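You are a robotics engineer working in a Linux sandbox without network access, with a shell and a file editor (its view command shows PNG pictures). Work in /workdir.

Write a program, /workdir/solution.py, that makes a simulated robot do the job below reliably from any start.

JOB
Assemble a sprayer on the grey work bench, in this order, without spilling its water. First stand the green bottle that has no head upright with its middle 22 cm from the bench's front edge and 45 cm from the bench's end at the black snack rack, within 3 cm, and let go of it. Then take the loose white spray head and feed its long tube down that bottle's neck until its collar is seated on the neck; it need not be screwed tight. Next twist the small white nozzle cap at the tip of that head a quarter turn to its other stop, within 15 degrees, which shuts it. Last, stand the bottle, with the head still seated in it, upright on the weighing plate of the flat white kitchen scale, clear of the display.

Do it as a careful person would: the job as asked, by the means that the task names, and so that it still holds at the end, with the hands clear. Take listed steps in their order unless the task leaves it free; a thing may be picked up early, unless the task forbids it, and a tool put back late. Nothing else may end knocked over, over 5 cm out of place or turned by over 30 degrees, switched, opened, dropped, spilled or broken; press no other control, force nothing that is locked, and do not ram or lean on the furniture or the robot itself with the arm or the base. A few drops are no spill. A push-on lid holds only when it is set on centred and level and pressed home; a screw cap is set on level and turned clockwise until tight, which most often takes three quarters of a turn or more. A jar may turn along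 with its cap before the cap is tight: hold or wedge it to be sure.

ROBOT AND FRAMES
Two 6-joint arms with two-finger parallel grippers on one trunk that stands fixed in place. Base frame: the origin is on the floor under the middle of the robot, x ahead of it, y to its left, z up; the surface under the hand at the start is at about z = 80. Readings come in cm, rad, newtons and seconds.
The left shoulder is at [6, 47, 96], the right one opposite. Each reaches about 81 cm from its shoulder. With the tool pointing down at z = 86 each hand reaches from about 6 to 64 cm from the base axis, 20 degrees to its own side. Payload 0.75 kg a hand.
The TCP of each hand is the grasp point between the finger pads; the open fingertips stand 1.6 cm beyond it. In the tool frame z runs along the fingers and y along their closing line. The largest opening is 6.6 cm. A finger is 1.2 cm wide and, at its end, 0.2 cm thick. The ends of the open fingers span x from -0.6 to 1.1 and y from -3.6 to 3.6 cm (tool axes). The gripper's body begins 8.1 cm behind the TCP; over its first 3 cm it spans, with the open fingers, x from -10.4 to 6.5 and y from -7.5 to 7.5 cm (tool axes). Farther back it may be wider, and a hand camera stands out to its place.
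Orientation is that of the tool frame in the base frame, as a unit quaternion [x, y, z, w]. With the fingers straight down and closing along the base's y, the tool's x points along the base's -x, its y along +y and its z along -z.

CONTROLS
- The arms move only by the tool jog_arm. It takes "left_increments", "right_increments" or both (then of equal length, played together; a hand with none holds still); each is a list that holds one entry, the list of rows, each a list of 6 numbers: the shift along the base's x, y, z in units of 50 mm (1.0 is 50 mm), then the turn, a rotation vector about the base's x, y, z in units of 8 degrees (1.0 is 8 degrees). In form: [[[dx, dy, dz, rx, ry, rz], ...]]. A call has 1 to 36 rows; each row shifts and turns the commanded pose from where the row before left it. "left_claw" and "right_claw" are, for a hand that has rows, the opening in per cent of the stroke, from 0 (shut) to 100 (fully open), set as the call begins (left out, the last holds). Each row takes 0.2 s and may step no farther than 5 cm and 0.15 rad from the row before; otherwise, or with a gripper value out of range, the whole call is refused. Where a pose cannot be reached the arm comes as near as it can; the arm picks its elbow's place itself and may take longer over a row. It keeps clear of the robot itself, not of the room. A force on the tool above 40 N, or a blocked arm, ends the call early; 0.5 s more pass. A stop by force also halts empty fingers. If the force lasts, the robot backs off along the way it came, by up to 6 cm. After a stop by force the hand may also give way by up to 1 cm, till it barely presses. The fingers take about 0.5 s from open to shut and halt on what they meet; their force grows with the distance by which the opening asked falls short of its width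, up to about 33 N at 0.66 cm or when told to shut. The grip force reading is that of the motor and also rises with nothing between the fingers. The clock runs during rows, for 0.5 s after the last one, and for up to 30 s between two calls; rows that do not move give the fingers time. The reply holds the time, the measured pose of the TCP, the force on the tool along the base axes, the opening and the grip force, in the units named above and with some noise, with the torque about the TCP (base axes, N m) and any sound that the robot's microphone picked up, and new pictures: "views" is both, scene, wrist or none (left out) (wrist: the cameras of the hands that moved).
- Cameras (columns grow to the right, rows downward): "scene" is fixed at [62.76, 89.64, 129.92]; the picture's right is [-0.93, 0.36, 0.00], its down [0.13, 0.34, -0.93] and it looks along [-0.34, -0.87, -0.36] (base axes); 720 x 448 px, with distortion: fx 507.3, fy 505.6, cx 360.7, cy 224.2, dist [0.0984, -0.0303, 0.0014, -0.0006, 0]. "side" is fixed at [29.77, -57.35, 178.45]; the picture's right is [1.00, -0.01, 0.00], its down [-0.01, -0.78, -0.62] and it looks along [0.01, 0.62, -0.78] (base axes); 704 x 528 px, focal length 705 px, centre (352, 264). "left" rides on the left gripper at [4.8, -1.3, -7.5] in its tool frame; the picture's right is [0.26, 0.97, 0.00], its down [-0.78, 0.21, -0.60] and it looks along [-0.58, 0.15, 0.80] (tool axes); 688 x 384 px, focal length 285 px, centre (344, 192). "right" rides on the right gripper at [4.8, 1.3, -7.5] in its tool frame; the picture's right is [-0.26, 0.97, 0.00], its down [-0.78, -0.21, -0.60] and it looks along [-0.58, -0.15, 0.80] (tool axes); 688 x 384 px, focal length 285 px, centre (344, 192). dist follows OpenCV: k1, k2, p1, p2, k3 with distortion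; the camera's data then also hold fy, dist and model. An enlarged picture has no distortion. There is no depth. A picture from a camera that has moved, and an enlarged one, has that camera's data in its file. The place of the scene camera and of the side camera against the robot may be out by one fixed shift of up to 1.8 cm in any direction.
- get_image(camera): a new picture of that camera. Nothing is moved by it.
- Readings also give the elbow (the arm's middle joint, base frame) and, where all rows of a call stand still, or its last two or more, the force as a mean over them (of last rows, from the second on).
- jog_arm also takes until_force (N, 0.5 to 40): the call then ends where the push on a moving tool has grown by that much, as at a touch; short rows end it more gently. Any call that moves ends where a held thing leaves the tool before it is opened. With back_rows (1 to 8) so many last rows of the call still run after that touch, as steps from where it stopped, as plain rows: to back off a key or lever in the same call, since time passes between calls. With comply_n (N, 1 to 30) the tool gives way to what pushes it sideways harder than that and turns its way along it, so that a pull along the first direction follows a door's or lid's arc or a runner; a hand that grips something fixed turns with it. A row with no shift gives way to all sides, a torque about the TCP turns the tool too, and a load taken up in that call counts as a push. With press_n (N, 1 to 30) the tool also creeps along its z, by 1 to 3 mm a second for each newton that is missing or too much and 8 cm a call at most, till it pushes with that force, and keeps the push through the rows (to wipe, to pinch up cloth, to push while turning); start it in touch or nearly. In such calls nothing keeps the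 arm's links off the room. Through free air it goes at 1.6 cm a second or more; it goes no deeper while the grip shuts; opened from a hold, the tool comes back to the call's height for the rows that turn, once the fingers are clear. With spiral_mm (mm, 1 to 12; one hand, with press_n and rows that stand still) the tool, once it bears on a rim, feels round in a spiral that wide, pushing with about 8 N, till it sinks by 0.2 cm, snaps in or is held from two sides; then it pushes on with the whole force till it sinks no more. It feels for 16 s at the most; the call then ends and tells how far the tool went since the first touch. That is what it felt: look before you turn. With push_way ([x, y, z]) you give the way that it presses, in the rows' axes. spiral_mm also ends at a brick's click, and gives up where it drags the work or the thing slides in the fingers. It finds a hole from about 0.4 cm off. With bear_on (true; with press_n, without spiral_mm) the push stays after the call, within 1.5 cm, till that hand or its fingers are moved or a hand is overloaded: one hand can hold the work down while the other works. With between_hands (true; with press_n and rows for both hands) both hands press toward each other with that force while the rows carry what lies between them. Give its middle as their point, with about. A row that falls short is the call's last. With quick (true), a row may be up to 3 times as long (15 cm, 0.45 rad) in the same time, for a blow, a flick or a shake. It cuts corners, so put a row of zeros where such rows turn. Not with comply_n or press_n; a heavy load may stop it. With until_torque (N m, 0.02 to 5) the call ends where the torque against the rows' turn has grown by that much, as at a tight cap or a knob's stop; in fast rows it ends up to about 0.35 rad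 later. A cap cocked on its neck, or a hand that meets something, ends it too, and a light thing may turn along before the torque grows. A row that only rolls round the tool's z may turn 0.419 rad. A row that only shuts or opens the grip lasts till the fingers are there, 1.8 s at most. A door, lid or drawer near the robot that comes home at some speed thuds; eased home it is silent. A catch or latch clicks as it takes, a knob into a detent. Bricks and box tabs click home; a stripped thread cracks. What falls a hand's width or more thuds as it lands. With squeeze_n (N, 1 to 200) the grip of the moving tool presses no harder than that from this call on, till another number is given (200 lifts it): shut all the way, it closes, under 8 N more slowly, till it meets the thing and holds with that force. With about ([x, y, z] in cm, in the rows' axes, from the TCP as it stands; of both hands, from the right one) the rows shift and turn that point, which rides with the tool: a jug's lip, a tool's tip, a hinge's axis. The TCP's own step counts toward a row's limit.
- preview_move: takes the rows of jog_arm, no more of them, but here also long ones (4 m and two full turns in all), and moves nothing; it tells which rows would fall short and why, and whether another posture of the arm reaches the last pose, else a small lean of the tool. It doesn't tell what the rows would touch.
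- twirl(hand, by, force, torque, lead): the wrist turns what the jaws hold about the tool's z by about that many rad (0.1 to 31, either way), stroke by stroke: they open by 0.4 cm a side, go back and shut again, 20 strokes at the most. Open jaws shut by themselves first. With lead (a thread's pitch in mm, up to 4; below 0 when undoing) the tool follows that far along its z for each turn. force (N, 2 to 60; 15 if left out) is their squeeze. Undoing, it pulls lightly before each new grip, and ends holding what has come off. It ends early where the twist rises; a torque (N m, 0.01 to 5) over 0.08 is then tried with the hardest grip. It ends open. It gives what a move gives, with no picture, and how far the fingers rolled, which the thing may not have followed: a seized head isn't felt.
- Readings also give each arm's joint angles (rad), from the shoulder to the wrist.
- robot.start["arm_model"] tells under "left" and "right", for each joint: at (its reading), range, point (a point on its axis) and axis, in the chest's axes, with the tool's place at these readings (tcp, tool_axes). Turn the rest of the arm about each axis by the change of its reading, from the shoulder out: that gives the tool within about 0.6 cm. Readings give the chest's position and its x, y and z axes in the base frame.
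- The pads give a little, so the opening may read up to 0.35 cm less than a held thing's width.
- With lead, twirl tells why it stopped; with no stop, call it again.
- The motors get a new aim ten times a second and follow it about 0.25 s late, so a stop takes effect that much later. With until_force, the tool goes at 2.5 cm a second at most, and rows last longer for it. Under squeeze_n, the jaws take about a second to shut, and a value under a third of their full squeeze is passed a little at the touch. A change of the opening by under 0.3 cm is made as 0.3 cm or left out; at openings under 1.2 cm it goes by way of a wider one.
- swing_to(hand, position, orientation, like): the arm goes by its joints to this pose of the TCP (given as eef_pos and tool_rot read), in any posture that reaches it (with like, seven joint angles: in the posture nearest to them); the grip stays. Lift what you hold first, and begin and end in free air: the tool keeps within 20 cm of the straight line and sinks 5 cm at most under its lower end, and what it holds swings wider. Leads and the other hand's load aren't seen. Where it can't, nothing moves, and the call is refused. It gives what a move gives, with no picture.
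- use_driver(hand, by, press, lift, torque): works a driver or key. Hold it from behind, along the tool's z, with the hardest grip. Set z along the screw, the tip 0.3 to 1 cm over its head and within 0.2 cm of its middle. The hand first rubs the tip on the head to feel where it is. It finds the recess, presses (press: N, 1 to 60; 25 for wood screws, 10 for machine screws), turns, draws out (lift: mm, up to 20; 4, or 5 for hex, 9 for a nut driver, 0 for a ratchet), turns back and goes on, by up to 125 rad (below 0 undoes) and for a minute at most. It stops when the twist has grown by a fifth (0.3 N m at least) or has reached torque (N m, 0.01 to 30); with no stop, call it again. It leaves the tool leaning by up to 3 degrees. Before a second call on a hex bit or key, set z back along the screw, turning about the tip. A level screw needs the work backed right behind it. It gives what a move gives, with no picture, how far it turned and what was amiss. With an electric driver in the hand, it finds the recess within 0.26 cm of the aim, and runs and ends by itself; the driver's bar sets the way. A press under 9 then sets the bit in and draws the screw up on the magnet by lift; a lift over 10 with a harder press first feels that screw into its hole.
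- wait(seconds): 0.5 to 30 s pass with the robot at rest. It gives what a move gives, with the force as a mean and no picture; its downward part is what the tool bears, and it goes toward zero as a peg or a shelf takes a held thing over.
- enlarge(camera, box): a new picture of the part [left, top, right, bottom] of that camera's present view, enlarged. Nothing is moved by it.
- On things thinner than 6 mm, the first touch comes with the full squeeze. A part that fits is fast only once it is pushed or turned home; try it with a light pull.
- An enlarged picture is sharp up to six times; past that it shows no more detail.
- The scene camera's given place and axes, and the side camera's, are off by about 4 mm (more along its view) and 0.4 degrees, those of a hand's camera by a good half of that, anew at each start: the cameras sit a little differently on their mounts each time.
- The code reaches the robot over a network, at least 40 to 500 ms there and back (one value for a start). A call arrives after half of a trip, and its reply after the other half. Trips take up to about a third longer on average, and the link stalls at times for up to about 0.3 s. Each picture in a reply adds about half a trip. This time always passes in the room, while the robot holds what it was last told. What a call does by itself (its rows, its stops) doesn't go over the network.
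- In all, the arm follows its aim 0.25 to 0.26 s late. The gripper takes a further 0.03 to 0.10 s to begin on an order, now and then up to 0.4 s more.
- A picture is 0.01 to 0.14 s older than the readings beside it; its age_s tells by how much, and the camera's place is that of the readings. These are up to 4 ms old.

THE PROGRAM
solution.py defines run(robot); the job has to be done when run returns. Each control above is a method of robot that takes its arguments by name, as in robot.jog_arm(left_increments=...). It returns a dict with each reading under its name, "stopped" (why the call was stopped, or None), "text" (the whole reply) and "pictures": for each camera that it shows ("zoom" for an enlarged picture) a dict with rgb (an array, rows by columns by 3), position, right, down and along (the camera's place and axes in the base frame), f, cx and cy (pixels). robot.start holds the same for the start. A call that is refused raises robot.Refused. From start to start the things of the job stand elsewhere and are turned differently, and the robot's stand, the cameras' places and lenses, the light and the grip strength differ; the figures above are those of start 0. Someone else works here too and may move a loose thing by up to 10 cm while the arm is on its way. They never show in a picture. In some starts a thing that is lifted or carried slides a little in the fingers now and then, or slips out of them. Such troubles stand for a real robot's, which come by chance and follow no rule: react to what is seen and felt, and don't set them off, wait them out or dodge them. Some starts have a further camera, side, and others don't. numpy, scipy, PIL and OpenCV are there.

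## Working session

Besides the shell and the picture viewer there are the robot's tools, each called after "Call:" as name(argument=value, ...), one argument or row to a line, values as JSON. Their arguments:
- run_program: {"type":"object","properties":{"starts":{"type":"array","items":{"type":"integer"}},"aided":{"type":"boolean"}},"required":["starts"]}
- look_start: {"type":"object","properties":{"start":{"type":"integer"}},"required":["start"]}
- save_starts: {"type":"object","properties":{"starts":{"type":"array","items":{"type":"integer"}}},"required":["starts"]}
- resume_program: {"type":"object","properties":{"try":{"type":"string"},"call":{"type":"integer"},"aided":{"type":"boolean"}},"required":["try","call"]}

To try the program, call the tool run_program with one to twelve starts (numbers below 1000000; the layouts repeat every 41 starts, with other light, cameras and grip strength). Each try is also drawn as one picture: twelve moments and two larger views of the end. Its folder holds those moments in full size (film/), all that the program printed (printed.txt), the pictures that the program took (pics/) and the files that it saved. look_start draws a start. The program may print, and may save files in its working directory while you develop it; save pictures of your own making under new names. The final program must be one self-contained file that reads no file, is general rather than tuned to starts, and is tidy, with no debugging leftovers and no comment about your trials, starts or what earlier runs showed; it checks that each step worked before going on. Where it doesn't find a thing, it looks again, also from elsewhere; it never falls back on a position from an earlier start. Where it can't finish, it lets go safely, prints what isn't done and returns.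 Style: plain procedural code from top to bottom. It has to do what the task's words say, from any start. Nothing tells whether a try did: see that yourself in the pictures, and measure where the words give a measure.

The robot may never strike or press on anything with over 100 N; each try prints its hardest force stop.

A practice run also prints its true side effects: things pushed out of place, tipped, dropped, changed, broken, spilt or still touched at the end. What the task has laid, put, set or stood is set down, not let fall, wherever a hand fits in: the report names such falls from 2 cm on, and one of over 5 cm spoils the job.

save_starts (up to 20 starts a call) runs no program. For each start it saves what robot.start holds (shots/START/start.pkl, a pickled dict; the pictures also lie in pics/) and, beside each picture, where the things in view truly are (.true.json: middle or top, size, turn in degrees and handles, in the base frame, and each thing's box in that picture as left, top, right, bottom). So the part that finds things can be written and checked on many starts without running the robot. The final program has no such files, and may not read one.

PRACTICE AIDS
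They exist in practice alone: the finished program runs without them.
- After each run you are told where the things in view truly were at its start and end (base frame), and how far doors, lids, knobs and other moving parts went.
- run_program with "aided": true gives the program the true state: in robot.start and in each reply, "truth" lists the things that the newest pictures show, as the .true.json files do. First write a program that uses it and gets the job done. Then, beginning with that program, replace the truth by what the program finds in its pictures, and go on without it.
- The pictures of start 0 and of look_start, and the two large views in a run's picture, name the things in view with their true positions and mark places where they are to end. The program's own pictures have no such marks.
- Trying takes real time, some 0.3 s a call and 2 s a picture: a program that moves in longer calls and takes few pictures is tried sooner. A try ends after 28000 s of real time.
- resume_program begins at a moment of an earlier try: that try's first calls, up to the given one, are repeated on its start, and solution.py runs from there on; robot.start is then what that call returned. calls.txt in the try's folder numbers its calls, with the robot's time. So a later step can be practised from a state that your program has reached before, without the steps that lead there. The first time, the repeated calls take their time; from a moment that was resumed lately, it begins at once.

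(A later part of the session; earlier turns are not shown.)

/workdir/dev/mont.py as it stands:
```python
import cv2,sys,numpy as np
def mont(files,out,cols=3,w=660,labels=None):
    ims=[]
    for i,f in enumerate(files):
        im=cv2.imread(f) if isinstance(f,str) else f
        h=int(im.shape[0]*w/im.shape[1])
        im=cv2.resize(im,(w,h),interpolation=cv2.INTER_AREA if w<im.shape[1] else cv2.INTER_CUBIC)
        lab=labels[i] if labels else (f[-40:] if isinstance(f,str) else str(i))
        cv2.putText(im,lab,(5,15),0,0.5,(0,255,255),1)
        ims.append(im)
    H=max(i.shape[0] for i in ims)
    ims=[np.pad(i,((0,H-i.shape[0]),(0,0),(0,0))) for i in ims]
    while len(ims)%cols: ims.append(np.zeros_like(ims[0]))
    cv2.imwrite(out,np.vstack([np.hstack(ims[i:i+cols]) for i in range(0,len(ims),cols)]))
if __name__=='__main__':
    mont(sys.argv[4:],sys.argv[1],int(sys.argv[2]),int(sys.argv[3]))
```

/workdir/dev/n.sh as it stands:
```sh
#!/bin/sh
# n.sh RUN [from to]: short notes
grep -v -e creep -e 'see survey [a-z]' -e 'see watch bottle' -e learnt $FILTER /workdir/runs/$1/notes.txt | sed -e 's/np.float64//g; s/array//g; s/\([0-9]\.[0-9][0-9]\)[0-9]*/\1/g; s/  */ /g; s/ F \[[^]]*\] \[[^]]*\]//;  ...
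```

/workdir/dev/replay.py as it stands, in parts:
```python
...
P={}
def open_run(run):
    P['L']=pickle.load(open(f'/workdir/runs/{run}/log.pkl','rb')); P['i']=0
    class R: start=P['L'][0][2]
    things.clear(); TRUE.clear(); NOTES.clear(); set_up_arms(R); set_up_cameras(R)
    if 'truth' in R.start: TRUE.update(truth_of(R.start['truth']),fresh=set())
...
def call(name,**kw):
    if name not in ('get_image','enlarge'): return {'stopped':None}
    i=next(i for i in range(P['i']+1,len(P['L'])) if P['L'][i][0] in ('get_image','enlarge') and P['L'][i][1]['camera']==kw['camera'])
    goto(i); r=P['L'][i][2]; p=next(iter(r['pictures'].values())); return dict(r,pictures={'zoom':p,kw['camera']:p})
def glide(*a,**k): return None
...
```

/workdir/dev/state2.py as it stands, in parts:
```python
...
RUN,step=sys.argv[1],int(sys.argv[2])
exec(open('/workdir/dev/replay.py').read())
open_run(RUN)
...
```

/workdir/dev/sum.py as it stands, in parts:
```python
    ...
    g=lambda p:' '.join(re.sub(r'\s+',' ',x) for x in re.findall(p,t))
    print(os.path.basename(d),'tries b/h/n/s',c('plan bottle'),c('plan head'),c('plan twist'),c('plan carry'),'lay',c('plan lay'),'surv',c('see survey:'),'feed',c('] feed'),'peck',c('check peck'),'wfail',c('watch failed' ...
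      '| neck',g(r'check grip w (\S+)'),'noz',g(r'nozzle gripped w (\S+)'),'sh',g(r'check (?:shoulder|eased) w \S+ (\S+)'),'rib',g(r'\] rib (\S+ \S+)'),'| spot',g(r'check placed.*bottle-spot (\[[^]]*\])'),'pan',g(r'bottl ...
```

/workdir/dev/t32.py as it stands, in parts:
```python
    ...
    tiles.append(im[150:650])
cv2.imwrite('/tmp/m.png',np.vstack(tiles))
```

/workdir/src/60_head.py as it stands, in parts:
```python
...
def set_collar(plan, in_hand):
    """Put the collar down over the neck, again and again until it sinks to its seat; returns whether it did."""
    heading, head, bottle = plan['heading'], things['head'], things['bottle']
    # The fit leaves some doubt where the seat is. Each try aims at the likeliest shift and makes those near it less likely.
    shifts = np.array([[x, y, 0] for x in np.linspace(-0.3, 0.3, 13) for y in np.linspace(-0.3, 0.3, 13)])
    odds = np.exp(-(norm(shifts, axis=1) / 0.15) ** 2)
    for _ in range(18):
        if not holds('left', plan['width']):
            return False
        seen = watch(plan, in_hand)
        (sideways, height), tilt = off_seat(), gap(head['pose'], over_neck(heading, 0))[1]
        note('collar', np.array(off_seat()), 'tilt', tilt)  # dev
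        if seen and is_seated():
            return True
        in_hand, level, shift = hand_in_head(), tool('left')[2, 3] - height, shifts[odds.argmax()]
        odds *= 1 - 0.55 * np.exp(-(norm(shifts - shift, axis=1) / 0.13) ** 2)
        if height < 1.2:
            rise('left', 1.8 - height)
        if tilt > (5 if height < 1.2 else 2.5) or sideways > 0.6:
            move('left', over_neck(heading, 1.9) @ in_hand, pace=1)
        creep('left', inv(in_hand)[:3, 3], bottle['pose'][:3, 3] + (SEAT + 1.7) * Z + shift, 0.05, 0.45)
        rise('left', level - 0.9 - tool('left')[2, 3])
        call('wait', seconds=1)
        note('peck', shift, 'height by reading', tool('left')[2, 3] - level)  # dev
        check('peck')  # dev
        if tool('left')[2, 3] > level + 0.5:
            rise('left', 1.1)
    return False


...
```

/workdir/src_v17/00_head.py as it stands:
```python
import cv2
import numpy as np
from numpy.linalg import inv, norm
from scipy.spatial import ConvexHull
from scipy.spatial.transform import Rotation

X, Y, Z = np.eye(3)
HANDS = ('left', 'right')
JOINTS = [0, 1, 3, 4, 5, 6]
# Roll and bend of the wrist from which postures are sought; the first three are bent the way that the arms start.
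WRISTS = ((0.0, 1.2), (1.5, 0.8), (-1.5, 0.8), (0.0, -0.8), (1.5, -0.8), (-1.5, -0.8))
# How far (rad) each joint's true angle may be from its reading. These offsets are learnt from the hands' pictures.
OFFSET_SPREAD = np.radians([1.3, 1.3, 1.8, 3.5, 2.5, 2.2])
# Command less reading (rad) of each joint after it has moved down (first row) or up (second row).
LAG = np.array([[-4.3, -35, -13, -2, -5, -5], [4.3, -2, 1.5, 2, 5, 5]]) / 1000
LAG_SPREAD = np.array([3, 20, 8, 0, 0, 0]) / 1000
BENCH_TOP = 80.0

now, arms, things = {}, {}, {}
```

View /workdir/runs/022_start121/film.png

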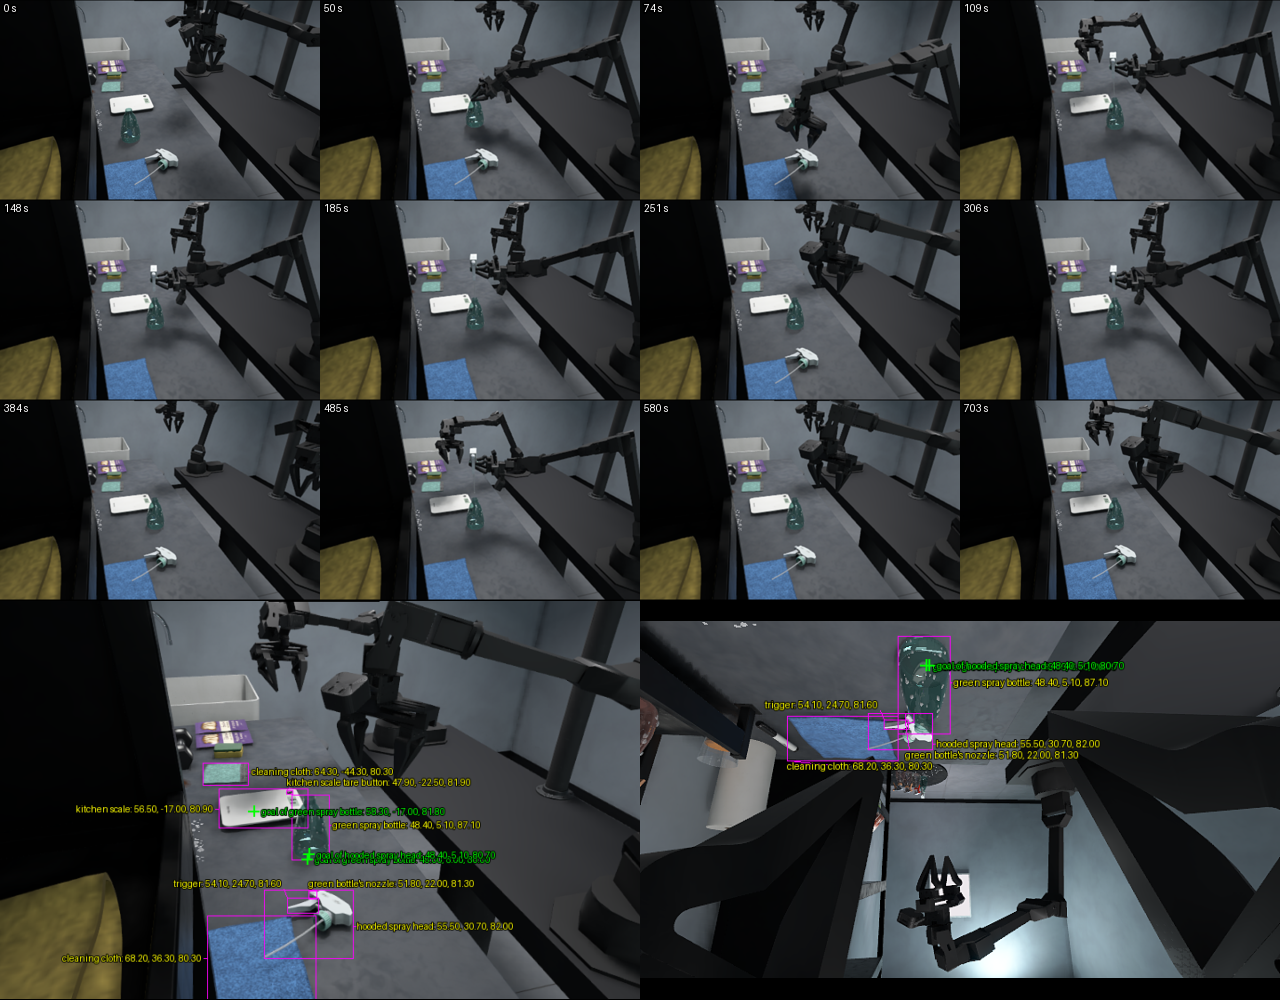

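```bash
cd /workdir && cat > dev/t35.py <<'E'
import sys
RUN,calls=sys.argv[1],list(map(int,sys.argv[2:]))
exec(open('/workdir/dev/replay.py').read())
open_run(RUN); tiles=[]
for i in calls:
    p=next(iter(P['L'][i][2]['pictures'].values()))
    im=(255*(p['rgb'][...,::-1]/255.)**.7).astype(np.uint8); im=cv2.resize(im,None,fx=384/im.shape[0],fy=384/im.shape[0],interpolation=cv2.INTER_AREA)
    im=np.pad(im,((0,0),(0,688-im.shape[1]),(0,0))); cv2.putText(im,str(i),(4,16),0,.6,(0,255,255)); tiles.append(im)
if len(tiles)%2: tiles.append(0*tiles[0])
cv2.imwrite('/tmp/m.png',np.vstack([np.hstack(tiles[k:k+2]) for k in range(0,len(tiles),2)]))
E
python3 dev/t35.py 022_start121 55 57; python3 dev/mont.py /tmp/m2.png 2 688 runs/022_start121/o052_watch_0.jpg runs/022_start121/o052_watch_1.jpg; python3 -c "
import cv2,numpy as np
cv2.imwrite('/tmp/m.png',np.vstack([cv2.imread('/tmp/m.png'),cv2.imread('/tmp/m2.png')]))"
W=230 dev/n.sh 022_start119 1 14; echo;  W=200 dev/n.sh 022_start114 | sed -n '/plan carry/,$p'
```

```text
[0 t=0] mount left 0.67 [ 0.04 0.29 -0.25]
[0 t=0] mount right 0.66 [-0.08 0.11 -0.17]
[7 t=8] see survey: bottle 0.58/134 bottle 0.61/129 bottle 0.63/130 head 0.56/79 head 0.63/220 head 0.66/204 edge 0.64/76 edge 0.70/116 edge 0.77/150
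[14 t=39] see survey: bottle 0.59/133 bottle 0.60/129 bottle 0.61/132 head 0.62/222 head 0.67/199 head 0.73/218 edge 0.56/59 edge 0.63/75 edge 0.67/98 edge 0.33/51
[14 t=39] check spot w 6.60 6.60 TRUE bottle [68.6 14.8 80. ] tilt 0 spot err [-0.26 3.31 0. ] bottle-spot [14.6 8.8 0. ]
[14 t=39] plan bottle 0.27 [ 0.78 0.43 1.28 -1.47 0.82 -1.54]
[17 t=67] see close in 4: bottle 0.61/134 [-0.5 0.3 -0. 0.1 0. -0. ] eye [ 0. -0.1 -0.2 -0.7 -0.3 0.2]
[19 t=69] see close in 0: bottle 0.64/145 [-0.5 0.2 0. 0. 0. -0. ] eye [-0. -0.1 -0.3 0.4 -0.2 -0.2]
[21 t=74] check grip w 2.44 6.60 TRUE bottle [68.6 14.9 80. ] tilt 0
[23 t=78] check over w 2.44 6.60 TRUE bottle [54.3 9.1 81.3] tilt 2
[24 t=80] check down w 2.44 6.60 z 116.29 TRUE bottle [54.2 9. 80.1] tilt 1 rel [ 2.61 18.88 -6.44] fit-true [-14.32 -6.01 0.13] [-0.6 -0.4 -0.4] 
[27 t=84] see placed: bottle 0.59/129 [-0.5 0.5 -0. -0. -0. -0. ] eye [0.1 0.1 0. 0.1 0.1 0.2]
[29 t=88] check placed w 6.60 6.60 TRUE bottle [54.2 8.9 80. ] tilt 0 spot err [-0.26 3.31 0. ] bottle-spot [0.2 2.9 0. ]
[29 t=88] plan lay 0.22 [ 0.87 0.23 1.42 -1.14 1.39 1.57] [ 0.78 0.46 -0.42] [-0.11 0.34 -0.93] [50.96 32.17 82.16]

[132 t=288] plan carry 0.23 [ 0.56 0.17 1.51 1.12 0.87 -1.36]
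[135 t=318] see close in 4: sprayer 0.67/176 [ 0.1 0.1 -0. 0. -0. 2.5] eye [-0. -0. -0.1 -0. 0.7 -0.2]
[137 t=320] see close in 0: sprayer 0.67/179 [ 0.2 0.1 -0. -0. -0.1 2. ] eye [ 0. 0. 0.1 0.3 0.3 -0.1]
[139 t=324] check shoulder w 6.59 5.03 z 90.42 TRUE bottle [44.3 0.5 80. ] tilt 0 rel [-0.05 0. 0. ] fit-true [-0.17 -0.13 0.37] [ 0.7 -0.2 2.2] 
[141 t=328] check lifted w 6.59 5.03 z 93.85 TRUE bottle [44.3 0.5 83.4] tilt 0 rel [ 0.01 -0.01 -0. ] fit-true [-0.23 -0.12 0.37] [ 0.7 -0.2 1.6] 
[142 t=331] stopped right stopped in row 8 (right hand): the held thing left the tool; the commanded pose is now the measured one
[142 t=331] check lifted w 6.59 0.00 z 94.41 TRUE bottle [42.7 -4.8 80. ] tilt 0 rel [ 0.02 -0.03 0. ] fit-true [-0.24 -0.1 0.37] [ 0.7 -0.2 0.4] 
[143 t=332] check down w 6.59 0.00 z 94.41 TRUE bottle [42.7 -4.8 80. ] tilt 0 rel [ 0.02 -0.03 0. ] fit-true [-0.24 -0.1 0.37] [ 0.7 -0.2 0.4] 
[144 t=333] check eased w 6.59 0.00 z 94.79 TRUE bottle [42.7 -4.8 80. ] tilt 0 rel [ 0.02 -0.03 0. ] fit-true [-0.24 -0.1 0.37] [ 0.7 -0.2 0.4] 
[145 t=334] check opened w 6.59 6.59 z 94.86 TRUE bottle [42.7 -4.8 80. ] tilt 0 rel [ 0.02 -0.03 0. ] fit-true [-0.24 -0.1 0.37] [ 0.7 -0.2 0.4] 
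[149 t=340] see plate: sprayer 0.34/160 scale 0.71/173
[149 t=340] way [ -4.53 -17.44 -0. ]
[149 t=340] check final w 6.59 6.59 TRUE bottle [42.7 -4.8 80. ] tilt 0 rel [ 0.02 -0.03 0. ] fit-true [-0.24 -0.1 0.37] [ 0.7 -0.2 0.4] nozzle 0.00 bottle-pan [ 4.6 17.2 0. ]
[152 t=349] see survey: scale 0.61/193 [ 1.1 0.4 0. -0. 0. 2.3] eye [ 0.7 0.4 -0. 1.1 -2.3 -0.4]
[154 t=353] see survey: scale 0.74/188 bottle 0.50/113 bottle 0.60/127 head 0.57/163 head 0.59/144
[154 t=353] plan carry 0.22 [ 0.48 0.01 1.72 1.16 0.9 -1.44]
[157 t=376] see close in 4: sprayer 0.70/183 [ 0.8 -0.4 -0. -0. -0. 0.7] eye [-0.1 -0. -0.4 -0.3 1.6 -0.6]
[159 t=378] see close in 0: sprayer 0.70/189 [ 0.8 -0.3 -0. 0. -0. 0.7] eye [-0. -0. 0. -0.1 0.3 -0.1]
[161 t=382] check shoulder w 6.59 4.91 z 90.61 TRUE bottle [42.6 -4.7 80. ] tilt 0 rel [ 0.08 -0.04 0. ] fit-true [-0.28 -0.11 0.38] [0.7 0. 1.7] 
[163 t=386] check lifted w 6.59 4.91 z 93.82 TRUE bottle [42.6 -4.9 83.2] tilt 0 rel [-0.03 0.01 -0.04] fit-true [-0.17 -0.16 0.43] [ 1.3 -0.1 1.7] 
[164 t=390] check lifted w 6.59 4.68 z 94.37 TRUE bottle [ 37.8 -21.5 83.3] tilt 1 rel [-0.12 -0.03 -0.01] fit-true [-0.09 -0.12 0.39] [-0.3 1.3 3. ] 
[166 t=392] see plate: sprayer 0.46/249 scale 0.71/175
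[166 t=392] way [ 0.54 -0.43 -0. ]
[167 t=400] check down w 6.59 5.03 z 92.89 TRUE bottle [ 37.8 -21.4 81.8] tilt 0 rel [ 0.01 -0.01 -0. ] fit-true [-0.21 -0.14 0.38] [0.7 0. 3.5] 
[168 t=402] check eased w 6.59 4.64 z 92.88 TRUE bottle [ 37.8 -21.4 81.8] tilt 0 rel [-0.09 -0.01 -0. ] fit-true [-0.11 -0.14 0.38] [0.7 0. 3.5] 
[169 t=403] check opened w 6.59 6.55 z 92.79 TRUE bottle [ 37.8 -21.4 81.8] tilt 0 rel [ 0.01 -0.01 -0. ] fit-true [-0.21 -0.14 0.38] [0.7 0. 3.5] 
[173 t=408] see plate: sprayer 0.54/251 scale 0.68/176
[173 t=408] way [ 0.32 -0.45 -0. ]
[173 t=408] check final w 6.59 6.55 TRUE bottle [ 37.8 -21.4 81.8] tilt 0 rel [ 0.01 -0.01 -0. ] fit-true [-0.21 -0.14 0.38] [0.7 0. 3.5] nozzle 0.00 bottle-pan [-0.3 0.6 1.8]
```

View /tmp/m.png

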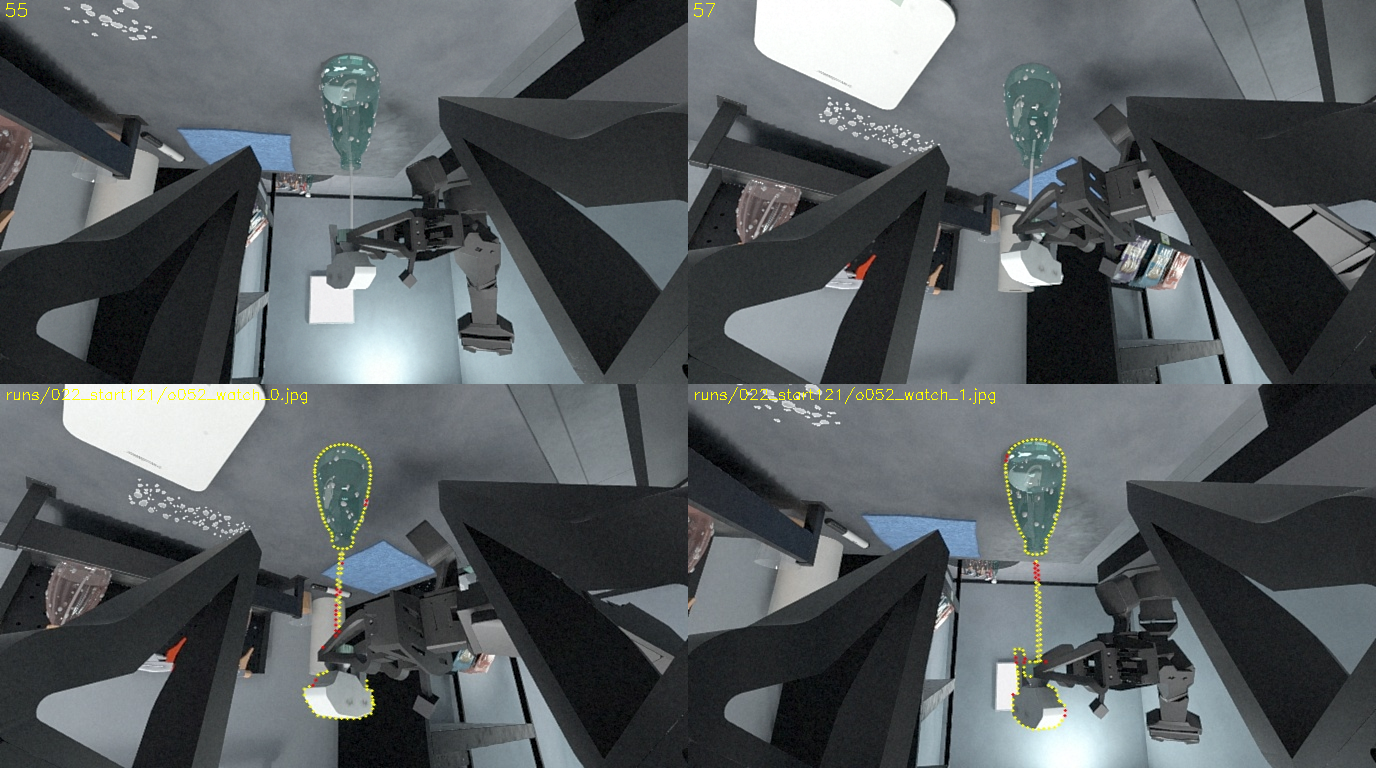

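```bash
cd /workdir && python3 dev/t35.py 022_start119 7 14; python3 dev/mont.py /tmp/m2.png 2 688 runs/022_start119/o014_survey_2.jpg $(ls runs/022_start118/o007_survey_2.jpg); python3 -c "
import cv2,numpy as np
cv2.imwrite('/tmp/m.png',np.vstack([cv2.imread('/tmp/m.png'),cv2.imread('/tmp/m2.png')]))"; ls runs/022_start119/o0[01]*; grep -h "survey end" runs/022_*/notes.txt runs/020_*/notes.txt | sed -e 's/.*edge//; s/eye.*//' | tr '\n' ' '; echo; grep -h "check spot" runs/022_*/notes.txt | sed -e 's/.*spot err//; s/bottle-spot.*//' | tr -d '\n'; echo; W=200 dev/n.sh 022_start115 | grep -e '] peck' -e 'check peck' -e 'check watch' -e '] collar' | sed -e 's/w [0-9.]* [0-9.]* TRUE bottle//; s/height by reading//; s/^\[[0-9]* t=[0-9]*\]//' | tr '\n' ' ' | sed -e 's/check watch/\nW/g; s/check peck/P/g; s/tilt [0-9] //g' | cut -c1-260
```

```text
runs/022_start119/o007_survey_0.jpg
runs/022_start119/o007_survey_1.jpg
runs/022_start119/o007_survey_2.jpg
runs/022_start119/o014_survey_0.jpg
runs/022_start119/o014_survey_1.jpg
runs/022_start119/o014_survey_2.jpg
runs/022_start119/o017_close_in_4_0.jpg
runs/022_start119/o019_close_in_0_0.jpg
 0.44/81   0.69/86   0.45/65   0.49/61   0.32/54   0.39/79   0.34/61   0.28/55   0.37/89   0.52/64   0.33/61   0.33/63   0.33/51   0.39/67   0.74/99   0.71/80   0.33/59   0.52/82   0.71/128   0.37/64   0.72/90   0.44/91   0.49/90   0.74/104   0.61/89   0.47/69   0.52/61   0.61/91   0.58/150   0.44/69   0.44/65   0.42/87   0.69/86   0.68/85   0.49/61   0.55/87  
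 [-0.41  0.26  0.  ]  [0.17 0.4  0.  ]  [0.2  0.76 0.  ]  [-0.58 -0.21  0.  ]  [-0.05  0.32  0.  ]  [-0.16 -0.35  0.  ]  [0.5  1.74 0.  ]  [-0.26  3.31  0.  ]  [-0.68 -0.37  0.  ]  [ 0.58 -0.24  0.  ]  [ 0.09 -0.21  0.  ] 
 
W  [55. 5.5 80. ] rel [-0.06 -1.33 14.96] fit-true [-0.17 -0.05 0.19] [ 0.3 -0.3 0.6]   
W  [55. 5.5 80. ] rel [-0.06 -0.83 13.96] fit-true [-0.22 -0.12 0.23] [-0.1 -0.6 0.1]   
W  [55. 5.5 80. ] rel [ 0.08 -0.29 9.51] fit-true [-0.19 -0.1 0.18] [ 0.2 -0.9 0.2]   
W  [55. 5.5 80. ] rel [-0.29 0.34 1.56] fit-true [-0.56 -0.06 0.31] [1.6 3.3 1.7]   collar [0.89 1.87] tilt 5.52  peck [0. 0. 0.]  1.16  P  [55. 5.5 80. ] rel [0.64 0.05 0.76] fit-true [-1.49 0.23 1.11] [2.2 6.1 5.2]   
W  [55. 5.5 80. ] rel [0.73 0.08 1.61] fit-true [-0.07 -0. -0.05] [-0.2 -0.6 -0.8]   collar [0.66 1.56] tilt 4.01  peck [0.05 0.05 0. ]  0.61  P  [55.1 5.4 80. ] rel [0.07 0.05 0.75] fit-true [0.59 0.02 0.82] [-2.5 -3.7 -3.1]   
W  [55.1 5.5 80. ] rel [ 0.07 -0. 1.4 ] fit-true [ 0.12 0. -0.13] [-0.1 -0.9 -0.7]   collar [0.18 1.27] tilt 0.28  peck [-0.05 -0.05 0. ]  0.62  P  [55.1 5.4 80. ] rel [-0.13 0.05 0.75] fit-true [ 0.31 -0.05 0.52] [-0.8 -1.3 -1.3]   
W  [55.1 5.5 80. ] rel [-0.08 -0.01 1.5 ] fit-true [ 0.1 0. -0.03] [-0.3 -0.6 -0.4]   collar [0.03 1.46] tilt 0.86  peck [-0.05 0.1 0. ]  0.68  P  [55.1 5.4 80. ] rel [-0.09 0.1 0.8 ] fit-true [ 0.11 -0.11 0.66] [-0.5 -1.8 -0.5]   
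W  [55.1 5.4 80. ] rel [0.01 0.13 1.76] fit-true [-0.39 -0.15 0.22] [0.8 2.6 0.9]   collar [0.38 1.98] tilt 5.16  peck [ 0.05 -0.1 0. ]  0.94  P  [55.1 5.4 80. ] rel [0.45 0.1 0.8 ] fit-true [-0.83 -0.12 1.18] [0.6 4.4 3.3]   
W  [55.1 5.4 80. ] rel [0.44 0.15 1.66] fit-true [0.13 0.03 0.05] [ 0.2 -1.9 -0. ]   collar [0.6 1.69] tilt 1.96  peck [0.15 0. 0. ]  0.75  P  [55.1 5.4 80. ] rel [ 0.05 -0.06 0.71] fit-true [0.53 0.24 0.99] [-0.9 -4.6 -0.7]   
W  [55.1 5.4 80. ] rel [ 0.04 -0.01 1.46] fit-true [ 0.16 -0.08 -0.08] [-0.1 -1.4 -0.4]   collar [0.22 1.38] tilt 1.70  peck [-0.15 0. 0. ]  0.72  P  [55.1 5.4 80. ] rel [-0.25 0.04 0.81] fit-true [ 0.45 -0.14 0.57] [-0.7 -1.8 -1. ]   
W  [55.1 5.4 80. ] rel [-0.1 0.07 1.76] fit-true [-0.52 -0.13 0.24] [1. 2.7 1.3]   collar [0.63 2. ] tilt 6.04  peck [0.05 0.15 0. ]  0.99  P  [55.1 5.4 80. ] rel [0.55 0.32 0.7 ] fit-true [-1.17 -0.38 1.3 ] [1.1 5.6 3.6]   
W  [55.1 5.4 80. ] rel [0.59 0.26 1.66] fit-true [0.01 0.06 0.15] [ 1. -1.9 -0.1]   collar [0.68 1.81] tilt 2.16  peck [-0.05 -0.15 0. ]  0.87  P  [55.1 5.4 80. ] rel [-0.16 -0.16 0.8 ] fit-true [0.75 0.48 1. ] [-0. -4. -0.7]   
W  [55.1 5.4 80. ] rel [-0.1 -0.17 1.5 ] fit-true [-0.4 0.34 0.61] [1. 2.6 1.8]   collar [0.56 2.1 ] tilt 5.75  peck [ 0.15 -0.1 0. ]  1.26  P  [55.1 5.4 80. ] rel [ 0.65 -0.38 0.8 ] fit-true [-1.19 0.51 1.3 ] [1.5 5.2 3.5]   
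W  [55.1 5.4 80. ] rel [ 0.64 -0.43 1.66] fit-true [ 0.02 -0.15 -0.01] [ 0.4 -1.1 -0.4]   collar [0.87 1.64] tilt 3.09  peck [-0.15 0.1 0. ]  0.72  P  [55.1 5.4 80. ] rel [-0.08 0.16 0.85] fit-true [ 0.73 -0.74 0.79] [-1.2 -3. -3.4]   
W  [55.1 5.4 80. ] rel [-0.04 0.2 1.8 ] fit-true [-0.49 -0.09 0.39] [1.4 1.9 1.4]   collar [0.57 2.18] tilt 4.37  peck [0.15 0.1 0. ]  1.07  P  [55.1 5.4 80. ] rel [0.6 0.11 0.7 ] fit-true [-1.16 -0.01 1.48] [1.6 3.5 3.2]   
W  [55.1 5.4 80. ] rel [0.59 0.06 1.86] fit-true [-0.71 0.03 0.36] [2.4 4.8 2.6]   collar [0.15 2.22] tilt 4.79  peck [-0.15 -0.1 0. ]  1.13  P  [55.2 5.4 80. ] rel [ 0.43 -0.05 0.7 ] fit-true [-0.55 0.15 1.52] [1.7 4.4 3.9]   
W  [55.2 5.4 80. ] rel [ 0.47 -0.12 1.86] fit-true [ 0.06 -0.1 -0.1 ] [ 0.7 -2.1 -0.5]   collar [0.58 1.75] tilt 4.25  peck [-0.05 0.2 0. ]  0.71  P  [55.2 5.4 80. ] rel [-0.05 0.25 0.76] fit-true [ 0.59 -0.47 1. ] [ 0.4 -3.7 -4. ]   
W  [55.2 5.4 80. ] rel [-0.01 0.29 1.81] fit-true [ 0.11 0.02 -0.08] [ 0.1 -2. -0.9]   collar [0.33 1.73] tilt 1.74  peck [ 0.05 -0.2 0. ]  0.62  P  [55.2 5.4 80. ] rel [-0.05 -0.3 0.7 ] fit-true [0.15 0.61 1.03] [-1.1 -2. -0.4]   
W  [55.2 5.4 80. ] rel [-0. -0.26 1.66] fit-true [ 0.06 0. -0.08] [ 0.2 -1.1 -0.9]   collar [0.26 1.57] tilt 1.42  peck [ 0.1 -0.05 0. ]  -0.08  P  [55.1 5.4 80. ] rel [ 0.02 -0.06 -0.05] fit-true [ 0.05 -0.2 1.63] [-1. -0.8 -1. ]   
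W  [55.1 5.4 80. ] rel [ 0.02 -0.06 -0.05] fit-true [ 0.08 0.13 -0.07] [-0.3 -0.2 -1.3]   collar [ 0.12 -0.12] tilt 1.37 
```

View /tmp/m.png

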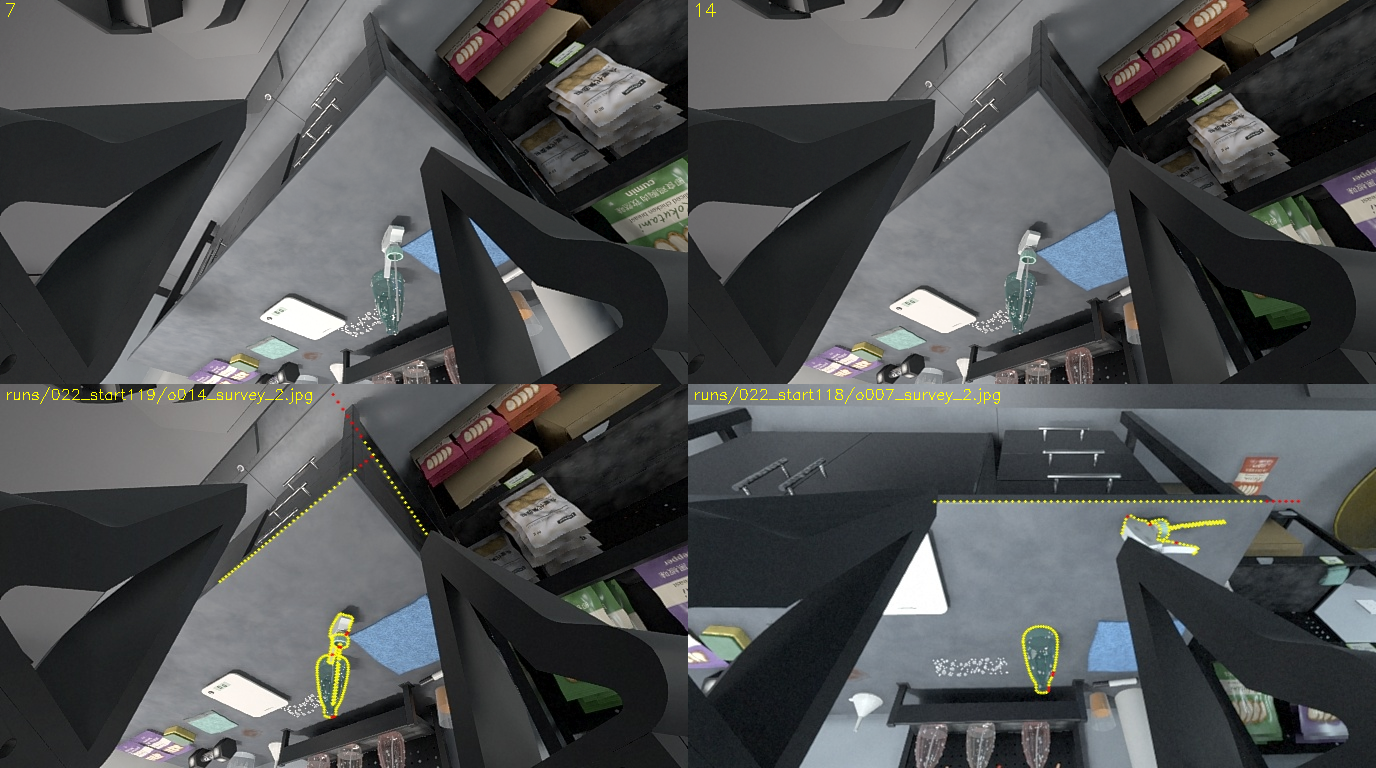

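```bash
cd /workdir; ls; ls src dev; wc -l src/*.py; cat src/00_head.py src/10_motion.py
```

```text
dev
pics
runs
shots
solution.py
src
src_v15
src_v17
src_v20
start0
dev:
a1.py
a2.py
a3.py
build.sh
c1.py
c2.py
c3.py
common.py
dbg.py
e1.py
e2.py
e3.py
e4.py
e5.py
e6.py
e7.py
fake.py
mont.py
n.sh
nozzles.pkl
off.py
replay.py
solution_017.py
state.py
state.txt
state2.py
sum.py
summ.py
t1.py
t10.py
t11.py
t12.py
t13.py
t14.py
t15.py
t16.py
t17.py
t18.py
t19.py
t2.py
t20.py
t21.py
t22.py
t23.py
t24.py
t25.py
t26.py
t27.py
t3.py
t30.py
t31.py
t32.py
t33.py
t34.py
t35.py
t4.py
t5.py
t6.py
t7.py
t8.py
t9.py
tl.py
x1.py
xlib.py

src:
00_head.py
10_motion.py
20_shapes.py
30_vision.py
35_finding.py
38_planning.py
40_looking.py
50_job.py
60_head.py
70_finish.py
90_run.py
   22 src/00_head.py
  281 src/10_motion.py
   76 src/20_shapes.py
  210 src/30_vision.py
   81 src/35_finding.py
   59 src/38_planning.py
  149 src/40_looking.py
   80 src/50_job.py
  241 src/60_head.py
  167 src/70_finish.py
   15 src/90_run.py
 1381 total
import cv2
import numpy as np
from numpy.linalg import inv, norm
from scipy.ndimage import gaussian_filter
from scipy.spatial import ConvexHull
from scipy.spatial.transform import Rotation

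X, Y, Z = np.eye(3)
HANDS = ('left', 'right')
JOINTS = [0, 1, 3, 4, 5, 6]
# Roll and bend of the wrist from which postures are sought; the first three are bent the way that the arms start.
WRISTS = ((0.0, 1.2), (1.5, 0.8), (-1.5, 0.8), (0.0, -0.8), (1.5, -0.8), (-1.5, -0.8))
# How far (rad) each joint's true angle may be from its reading. These offsets are learnt from the hands' pictures.
OFFSET_SPREAD = np.radians([1.3, 1.3, 1.8, 3.5, 2.5, 2.2])
# Command less reading (rad) of each joint after it has moved down (first row) or up (second row).
LAG = np.array([[-4.3, -35, -13, -2, -5, -5], [4.3, -2, 1.5, 2, 5, 5]]) / 1000
LAG_SPREAD = np.array([3, 30, 12, 0, 0, 0]) / 1000
BENCH_TOP = 80.0

now, arms, things = {}, {}, {}


# ---------------------------------------------------------------- geometry

def unit(v):
    v = np.asarray(v, float)
    return v / np.linalg.norm(v, axis=-1, keepdims=True)


def rot(vector):
    return cv2.Rodrigues(np.asarray(vector, float))[0]


def turn_of(pose):
    return Rotation.from_matrix(pose[:3, :3]).as_rotvec()


def frame(position, axes=np.eye(3)):
    pose = np.eye(4)
    pose[:3, :3], pose[:3, 3] = axes, position
    return pose


def spin(axis, degrees):
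    return frame([0, 0, 0], rot(unit(axis) * np.radians(degrees)))


def carry(pose, points):
    return np.asarray(points, float) @ pose[:3, :3].T + pose[:3, 3]


def blend(a, b, part):
    return frame(a[:3, 3] + part * (b[:3, 3] - a[:3, 3]), rot(part * turn_of(b @ inv(a))) @ a[:3, :3])


def gap(a, b):
    """Distance (cm) and angle (degrees) between two poses."""
    return norm(a[:3, 3] - b[:3, 3]), np.degrees(norm(turn_of(a @ inv(b))))


def bearing(v):
    return np.degrees(np.arctan2(v[1], v[0]))


def wrap(degrees):
    return (degrees + 180) % 360 - 180


def aim(point, heading, pitch, roll=0.0, back=0.0):
    """Tool pose that points at a point from `back` cm away; at roll 0 the camera is on top."""
    return frame(point) @ spin(Z, heading) @ spin(Y, pitch + 90) @ spin(Z, 180 + roll) @ frame(-back * Z)


# ---------------------------------------------------------------- arms

def set_up_arms(robot):
    now['robot'] = robot
    chest = frame(robot.start['chest position'], np.array(robot.start['chest axes']).T)
    for hand in HANDS:
        model = {key: np.array(value, float) for key, value in robot.start['arm_model'][hand].items()}
        arms[hand] = dict(
            at=model['at'][JOINTS], range=model['range'][JOINTS],
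            point=carry(chest, model['point'][JOINTS]), axis=unit(model['axis'][JOINTS] @ chest[:3, :3].T),
            tool=chest @ frame(model['tcp'], Rotation.from_matrix(model['tool_axes'].T).as_matrix()), lag=LAG.copy())
        take_readings(hand, robot.start)
        forget_offsets(hand)
        arms[hand]['command'] = arms[hand]['read']


def forget_offsets(hand):
    arms[hand].update(offset=np.zeros(6), doubt=np.diag(OFFSET_SPREAD ** 2))


def take_readings(hand, reply):
    pose = frame(reply[hand + '_eef_pos'], Rotation.from_quat(reply[hand + '_tool_rot']).as_matrix())
    arms[hand].update(read=inverse(hand, pose, np.array(reply[hand + '_joint angles'])[JOINTS])[0], width=reply[hand + '_gripper_width'])
    now['reading'] = reply  # dev


def call(name, **arguments):
    reply = getattr(now['robot'], name)(**arguments)
    for hand in HANDS:
        if hand + '_eef_pos' in reply:
            take_readings(hand, reply)
    return reply


def joints(hand):
    return arms[hand]['read'] + arms[hand]['offset']


def tool(hand):
    return forward(hand, joints(hand))[0]


def opening(hand):
    return arms[hand]['width']


def forward(hand, angles):
    """Tool pose, joint places and joint axes at these joint angles."""
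    arm = arms[hand]
    pose, places, axes = np.eye(4), [], []
    for point, axis, angle in zip(arm['point'], arm['axis'], angles - arm['at']):
        places.append(carry(pose, point))
        axes.append(pose[:3, :3] @ axis)
        turn = rot(axis * angle)
        pose = pose @ frame(point - turn @ point, turn)
    return pose @ arm['tool'], np.array(places), np.array(axes)


def levers(hand, point):
    """How far a point that rides with the tool moves (cm) and turns (rad) for a radian of each joint."""
    _, places, axes = forward(hand, joints(hand))
    return np.c_[np.cross(axes, point - places), axes].T


def inverse(hand, goal, angles):
    """Joint angles for a tool pose, found from a guess, and the miss that is left (cm)."""
    low, high = arms[hand]['range'].T
    for _ in range(25):
        pose, places, axes = forward(hand, angles)
        miss = np.r_[goal[:3, 3] - pose[:3, 3], 20 * turn_of(goal @ inv(pose))]
        if norm(miss) < 0.005:
            break
        slope = np.c_[np.cross(axes, pose[:3, 3] - places), 20 * axes].T
        step = np.linalg.solve(slope.T @ slope + (0.05 + 0.3 * norm(miss)) * np.eye(6), slope.T @ miss)
        angles = np.clip(angles + step / max(1, 1.5 * abs(step).max()), low, high)
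    return angles, norm(miss)


def strain(hand, angles):
    """How awkward a posture is: near a joint limit, at full stretch or with a straight wrist."""
    low, high = arms[hand]['range'].T
    places = forward(hand, angles)[1]
    near_limit = np.maximum(0, 0.3 - np.minimum(angles - low, high - angles)).sum() / 0.15
    stretched = max(0, norm(places[4] - places[1]) - 55.5) / 2
    straight = max(0, 0.45 - abs(angles[4])) / 0.15
    return near_limit ** 2 + stretched ** 2 + straight ** 2


def guesses_for(hand, pose, wrists=WRISTS):
    waist = np.radians(outward(hand, pose[:3, 3])) * np.sign(arms[hand]['axis'][0][2])
    return [np.array([waist, 0.2, 1.5, roll, bend, twist]) for roll, bend in wrists for twist in (-1.6, 1.6)]


def outward(hand, point):
    """The heading from a hand's shoulder to a point."""
    return bearing(point - arms[hand]['point'][0])


def posture(hand, poses, guesses=None):
    """The easiest posture in which to pass through these poses: (cost, joint angles at the first)."""
    best, tried = (np.inf, None), []
    for guess in guesses or guesses_for(hand, poses[0]):
        first, miss = inverse(hand, poses[0], guess)
        if first[4] * guess[4] < 0:
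            first, miss = inverse(hand, poses[0], first * (1, 1, 1, 1, -1, 1) - np.pi * np.sign(first) * (0, 0, 0, 1, 0, 1))
        if miss > 0.1 or first[4] * guess[4] < 0 or any(abs(first - other).max() < 0.1 for other in tried):
            continue
        tried.append(first)
        angles, cost = first, strain(hand, first)
        for a, b in zip(poses, poses[1:]):
            count = int(max(gap(a, b)[0] / 5, gap(a, b)[1] / 15)) + 1
            for i in range(count):
                angles, miss = inverse(hand, blend(a, b, (i + 1) / count), angles)
                cost = max(cost, strain(hand, angles)) if miss < 0.1 else np.inf
                if cost == np.inf:
                    break
        cost += 0.05 * abs(first - joints(hand)).sum()
        if cost < best[0]:
            best = cost, first
    return best


def send(hand, postures, rest=1, **options):
    """Command a list of joint angles, as rows; returns why the arm stopped, if it did."""
    arm = arms[hand]
    rows = []
    for angles in postures:
        old, arm['command'] = forward(hand, arm['command'])[0], angles - arm['offset']
        new = forward(hand, arm['command'])[0]
        shift, turn = new[:3, 3] - old[:3, 3], turn_of(new @ inv(old))
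        count = int(max(norm(shift) / 4.5, norm(turn) / 0.14)) + 1
        rows += [list(np.r_[shift / 5, turn / np.radians(8)] / count)] * count
    rows += [[0.0] * 6] * rest
    for i in range(0, len(rows), 36):
        reply = call('jog_arm', **{hand + '_increments': [rows[i:i + 36]]}, **options)
        stopped = reply['stopped'] or next((key for key in reply if 'out of reach' in key), None)
        if stopped:
            note('stopped', hand, stopped)  # dev
            arm['command'] = arm['read']
            return stopped
    return None


def glide(hand, goals, pace=2.0, turn_pace=6.0, free=True):
    """Go straight through the goals, each joint led by the lag that its friction causes."""
    arm = arms[hand]
    pose, angles, began = tool(hand), joints(hand), joints(hand)
    lead = arm['command'] - arm['read']
    lead[3:] = np.clip(lead[3:], -0.01, 0.01)
    way, driven, postures = np.zeros(6, int), np.zeros(6, bool), []
    for goal in goals:
        count = int(max(gap(pose, goal)[0] / pace, gap(pose, goal)[1] / turn_pace)) + 1
        for i in range(count):
            angles, miss = inverse(hand, blend(pose, goal, (i + 1) / count), angles)
            moving = abs(angles - began) > 0.0012
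            way[moving], driven[moving] = (angles > began)[moving], True
            lead[moving] = arm['lag'][way, range(6)][moving]
            began = np.where(moving, angles, began)
            postures.append(angles + lead)
        pose = goal
    stopped = send(hand, postures) or ('out of reach' if miss > 1 else None)
    if free and not stopped:
        for j in np.flatnonzero(driven[:3]):
            arm['lag'][way[j], j] = np.clip((arm['command'] - arm['read'])[j], *(LAG[way[j], j] + LAG_SPREAD[j] * np.array([-1, 1])))
    return stopped


def nudge(hand, steps):
    """Turn single joints by small steps (rad). The others are eased to the middle of their friction, so that they stay."""
    arm = arms[hand]
    lead, (low, high) = arm['command'] - arm['read'], arm['lag']
    lead = np.where(steps > 0, np.maximum(lead, high), np.where(steps < 0, np.minimum(lead, low), (low + high) / 2))
    return send(hand, [joints(hand) + lead + part * steps for part in np.linspace(0, 1, int(abs(steps).max() / 0.006) + 2)])


def rise(hand, height):
    """Go up or down a little by the shoulder alone, which keeps the tool's place over the bench."""
    return nudge(hand, np.eye(6)[1] * height / levers(hand, tool(hand)[:3, 3])[2, 1])


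def creep(hand, offset, place, sideways, upward):
    """Bring a point of the tool to within so many cm of a place, in small steps that leave out the stiff shoulder if they can."""
    for _ in range(8):
        point = carry(tool(hand), offset)
        miss, lever = place - point, levers(hand, point)[:3, :3]
        note('creep', miss)  # dev
        if norm(miss[:2]) < sideways and abs(miss[2]) < upward:
            break
        steps = np.insert(np.linalg.lstsq(lever[:2, ::2], miss[:2], rcond=None)[0], 1, 0)
        if abs(miss - lever @ steps)[2] > upward:
            steps = np.linalg.lstsq(lever, miss, rcond=None)[0]
        steps[abs(steps) * norm(lever, axis=0) < sideways / 2] = 0
        stopped = nudge(hand, np.r_[np.clip(steps, -0.06, 0.06), 0, 0, 0])
        if stopped:
            return stopped
    return None


def move(hand, goal, sideways=0.3, upward=0.4, pace=2.0):
    """Go straight to a pose and correct until the tool is close enough to it."""
    return glide(hand, [goal], pace) or creep(hand, np.zeros(3), goal[:3, 3], sideways, upward)


def swing(hand, goal, angles=None):
    """Go to a pose by the joints, through free air; returns whether the arm got there."""
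    if angles is None:
        angles = posture(hand, [goal])[1]
    if angles is None:
        return False
    arm, start = arms[hand], joints(hand)
    if abs(angles - start).max() < 0.1:
        return not glide(hand, [goal])
    command = angles - arm['offset']
    pose = forward(hand, command)[0]
    try:
        reply = call('swing_to', hand=hand, position=list(pose[:3, 3]),
                     orientation=list(Rotation.from_matrix(pose[:3, :3]).as_quat()), like=list(np.insert(command, 2, 0.0)))
        arm['command'] = arm['read'] if reply['stopped'] else inverse(hand, pose, arm['read'])[0]
    except now['robot'].Refused:
        note('swing refused', hand, start, angles, sys.exc_info()[1])  # dev
        if start[4] * angles[4] > 0:
            level = min(goal[2, 3], tool(hand)[2, 3])
            glide(hand, [raised(forward(hand, start + part * (angles - start))[0], level) for part in np.linspace(0.1, 1, 10)], 3, 7.5)
    return gap(tool(hand), goal)[0] < 4


def grip(hand, width, squeeze=200):
    """Set the opening (cm); at 0 the fingers close on what is between them with that squeeze."""
    send(hand, [], rest=6 if width == 0 else 3, squeeze_n=squeeze, **{hand + '_claw': min(100.0, width / 6.6 * 100)})
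    return opening(hand)
```

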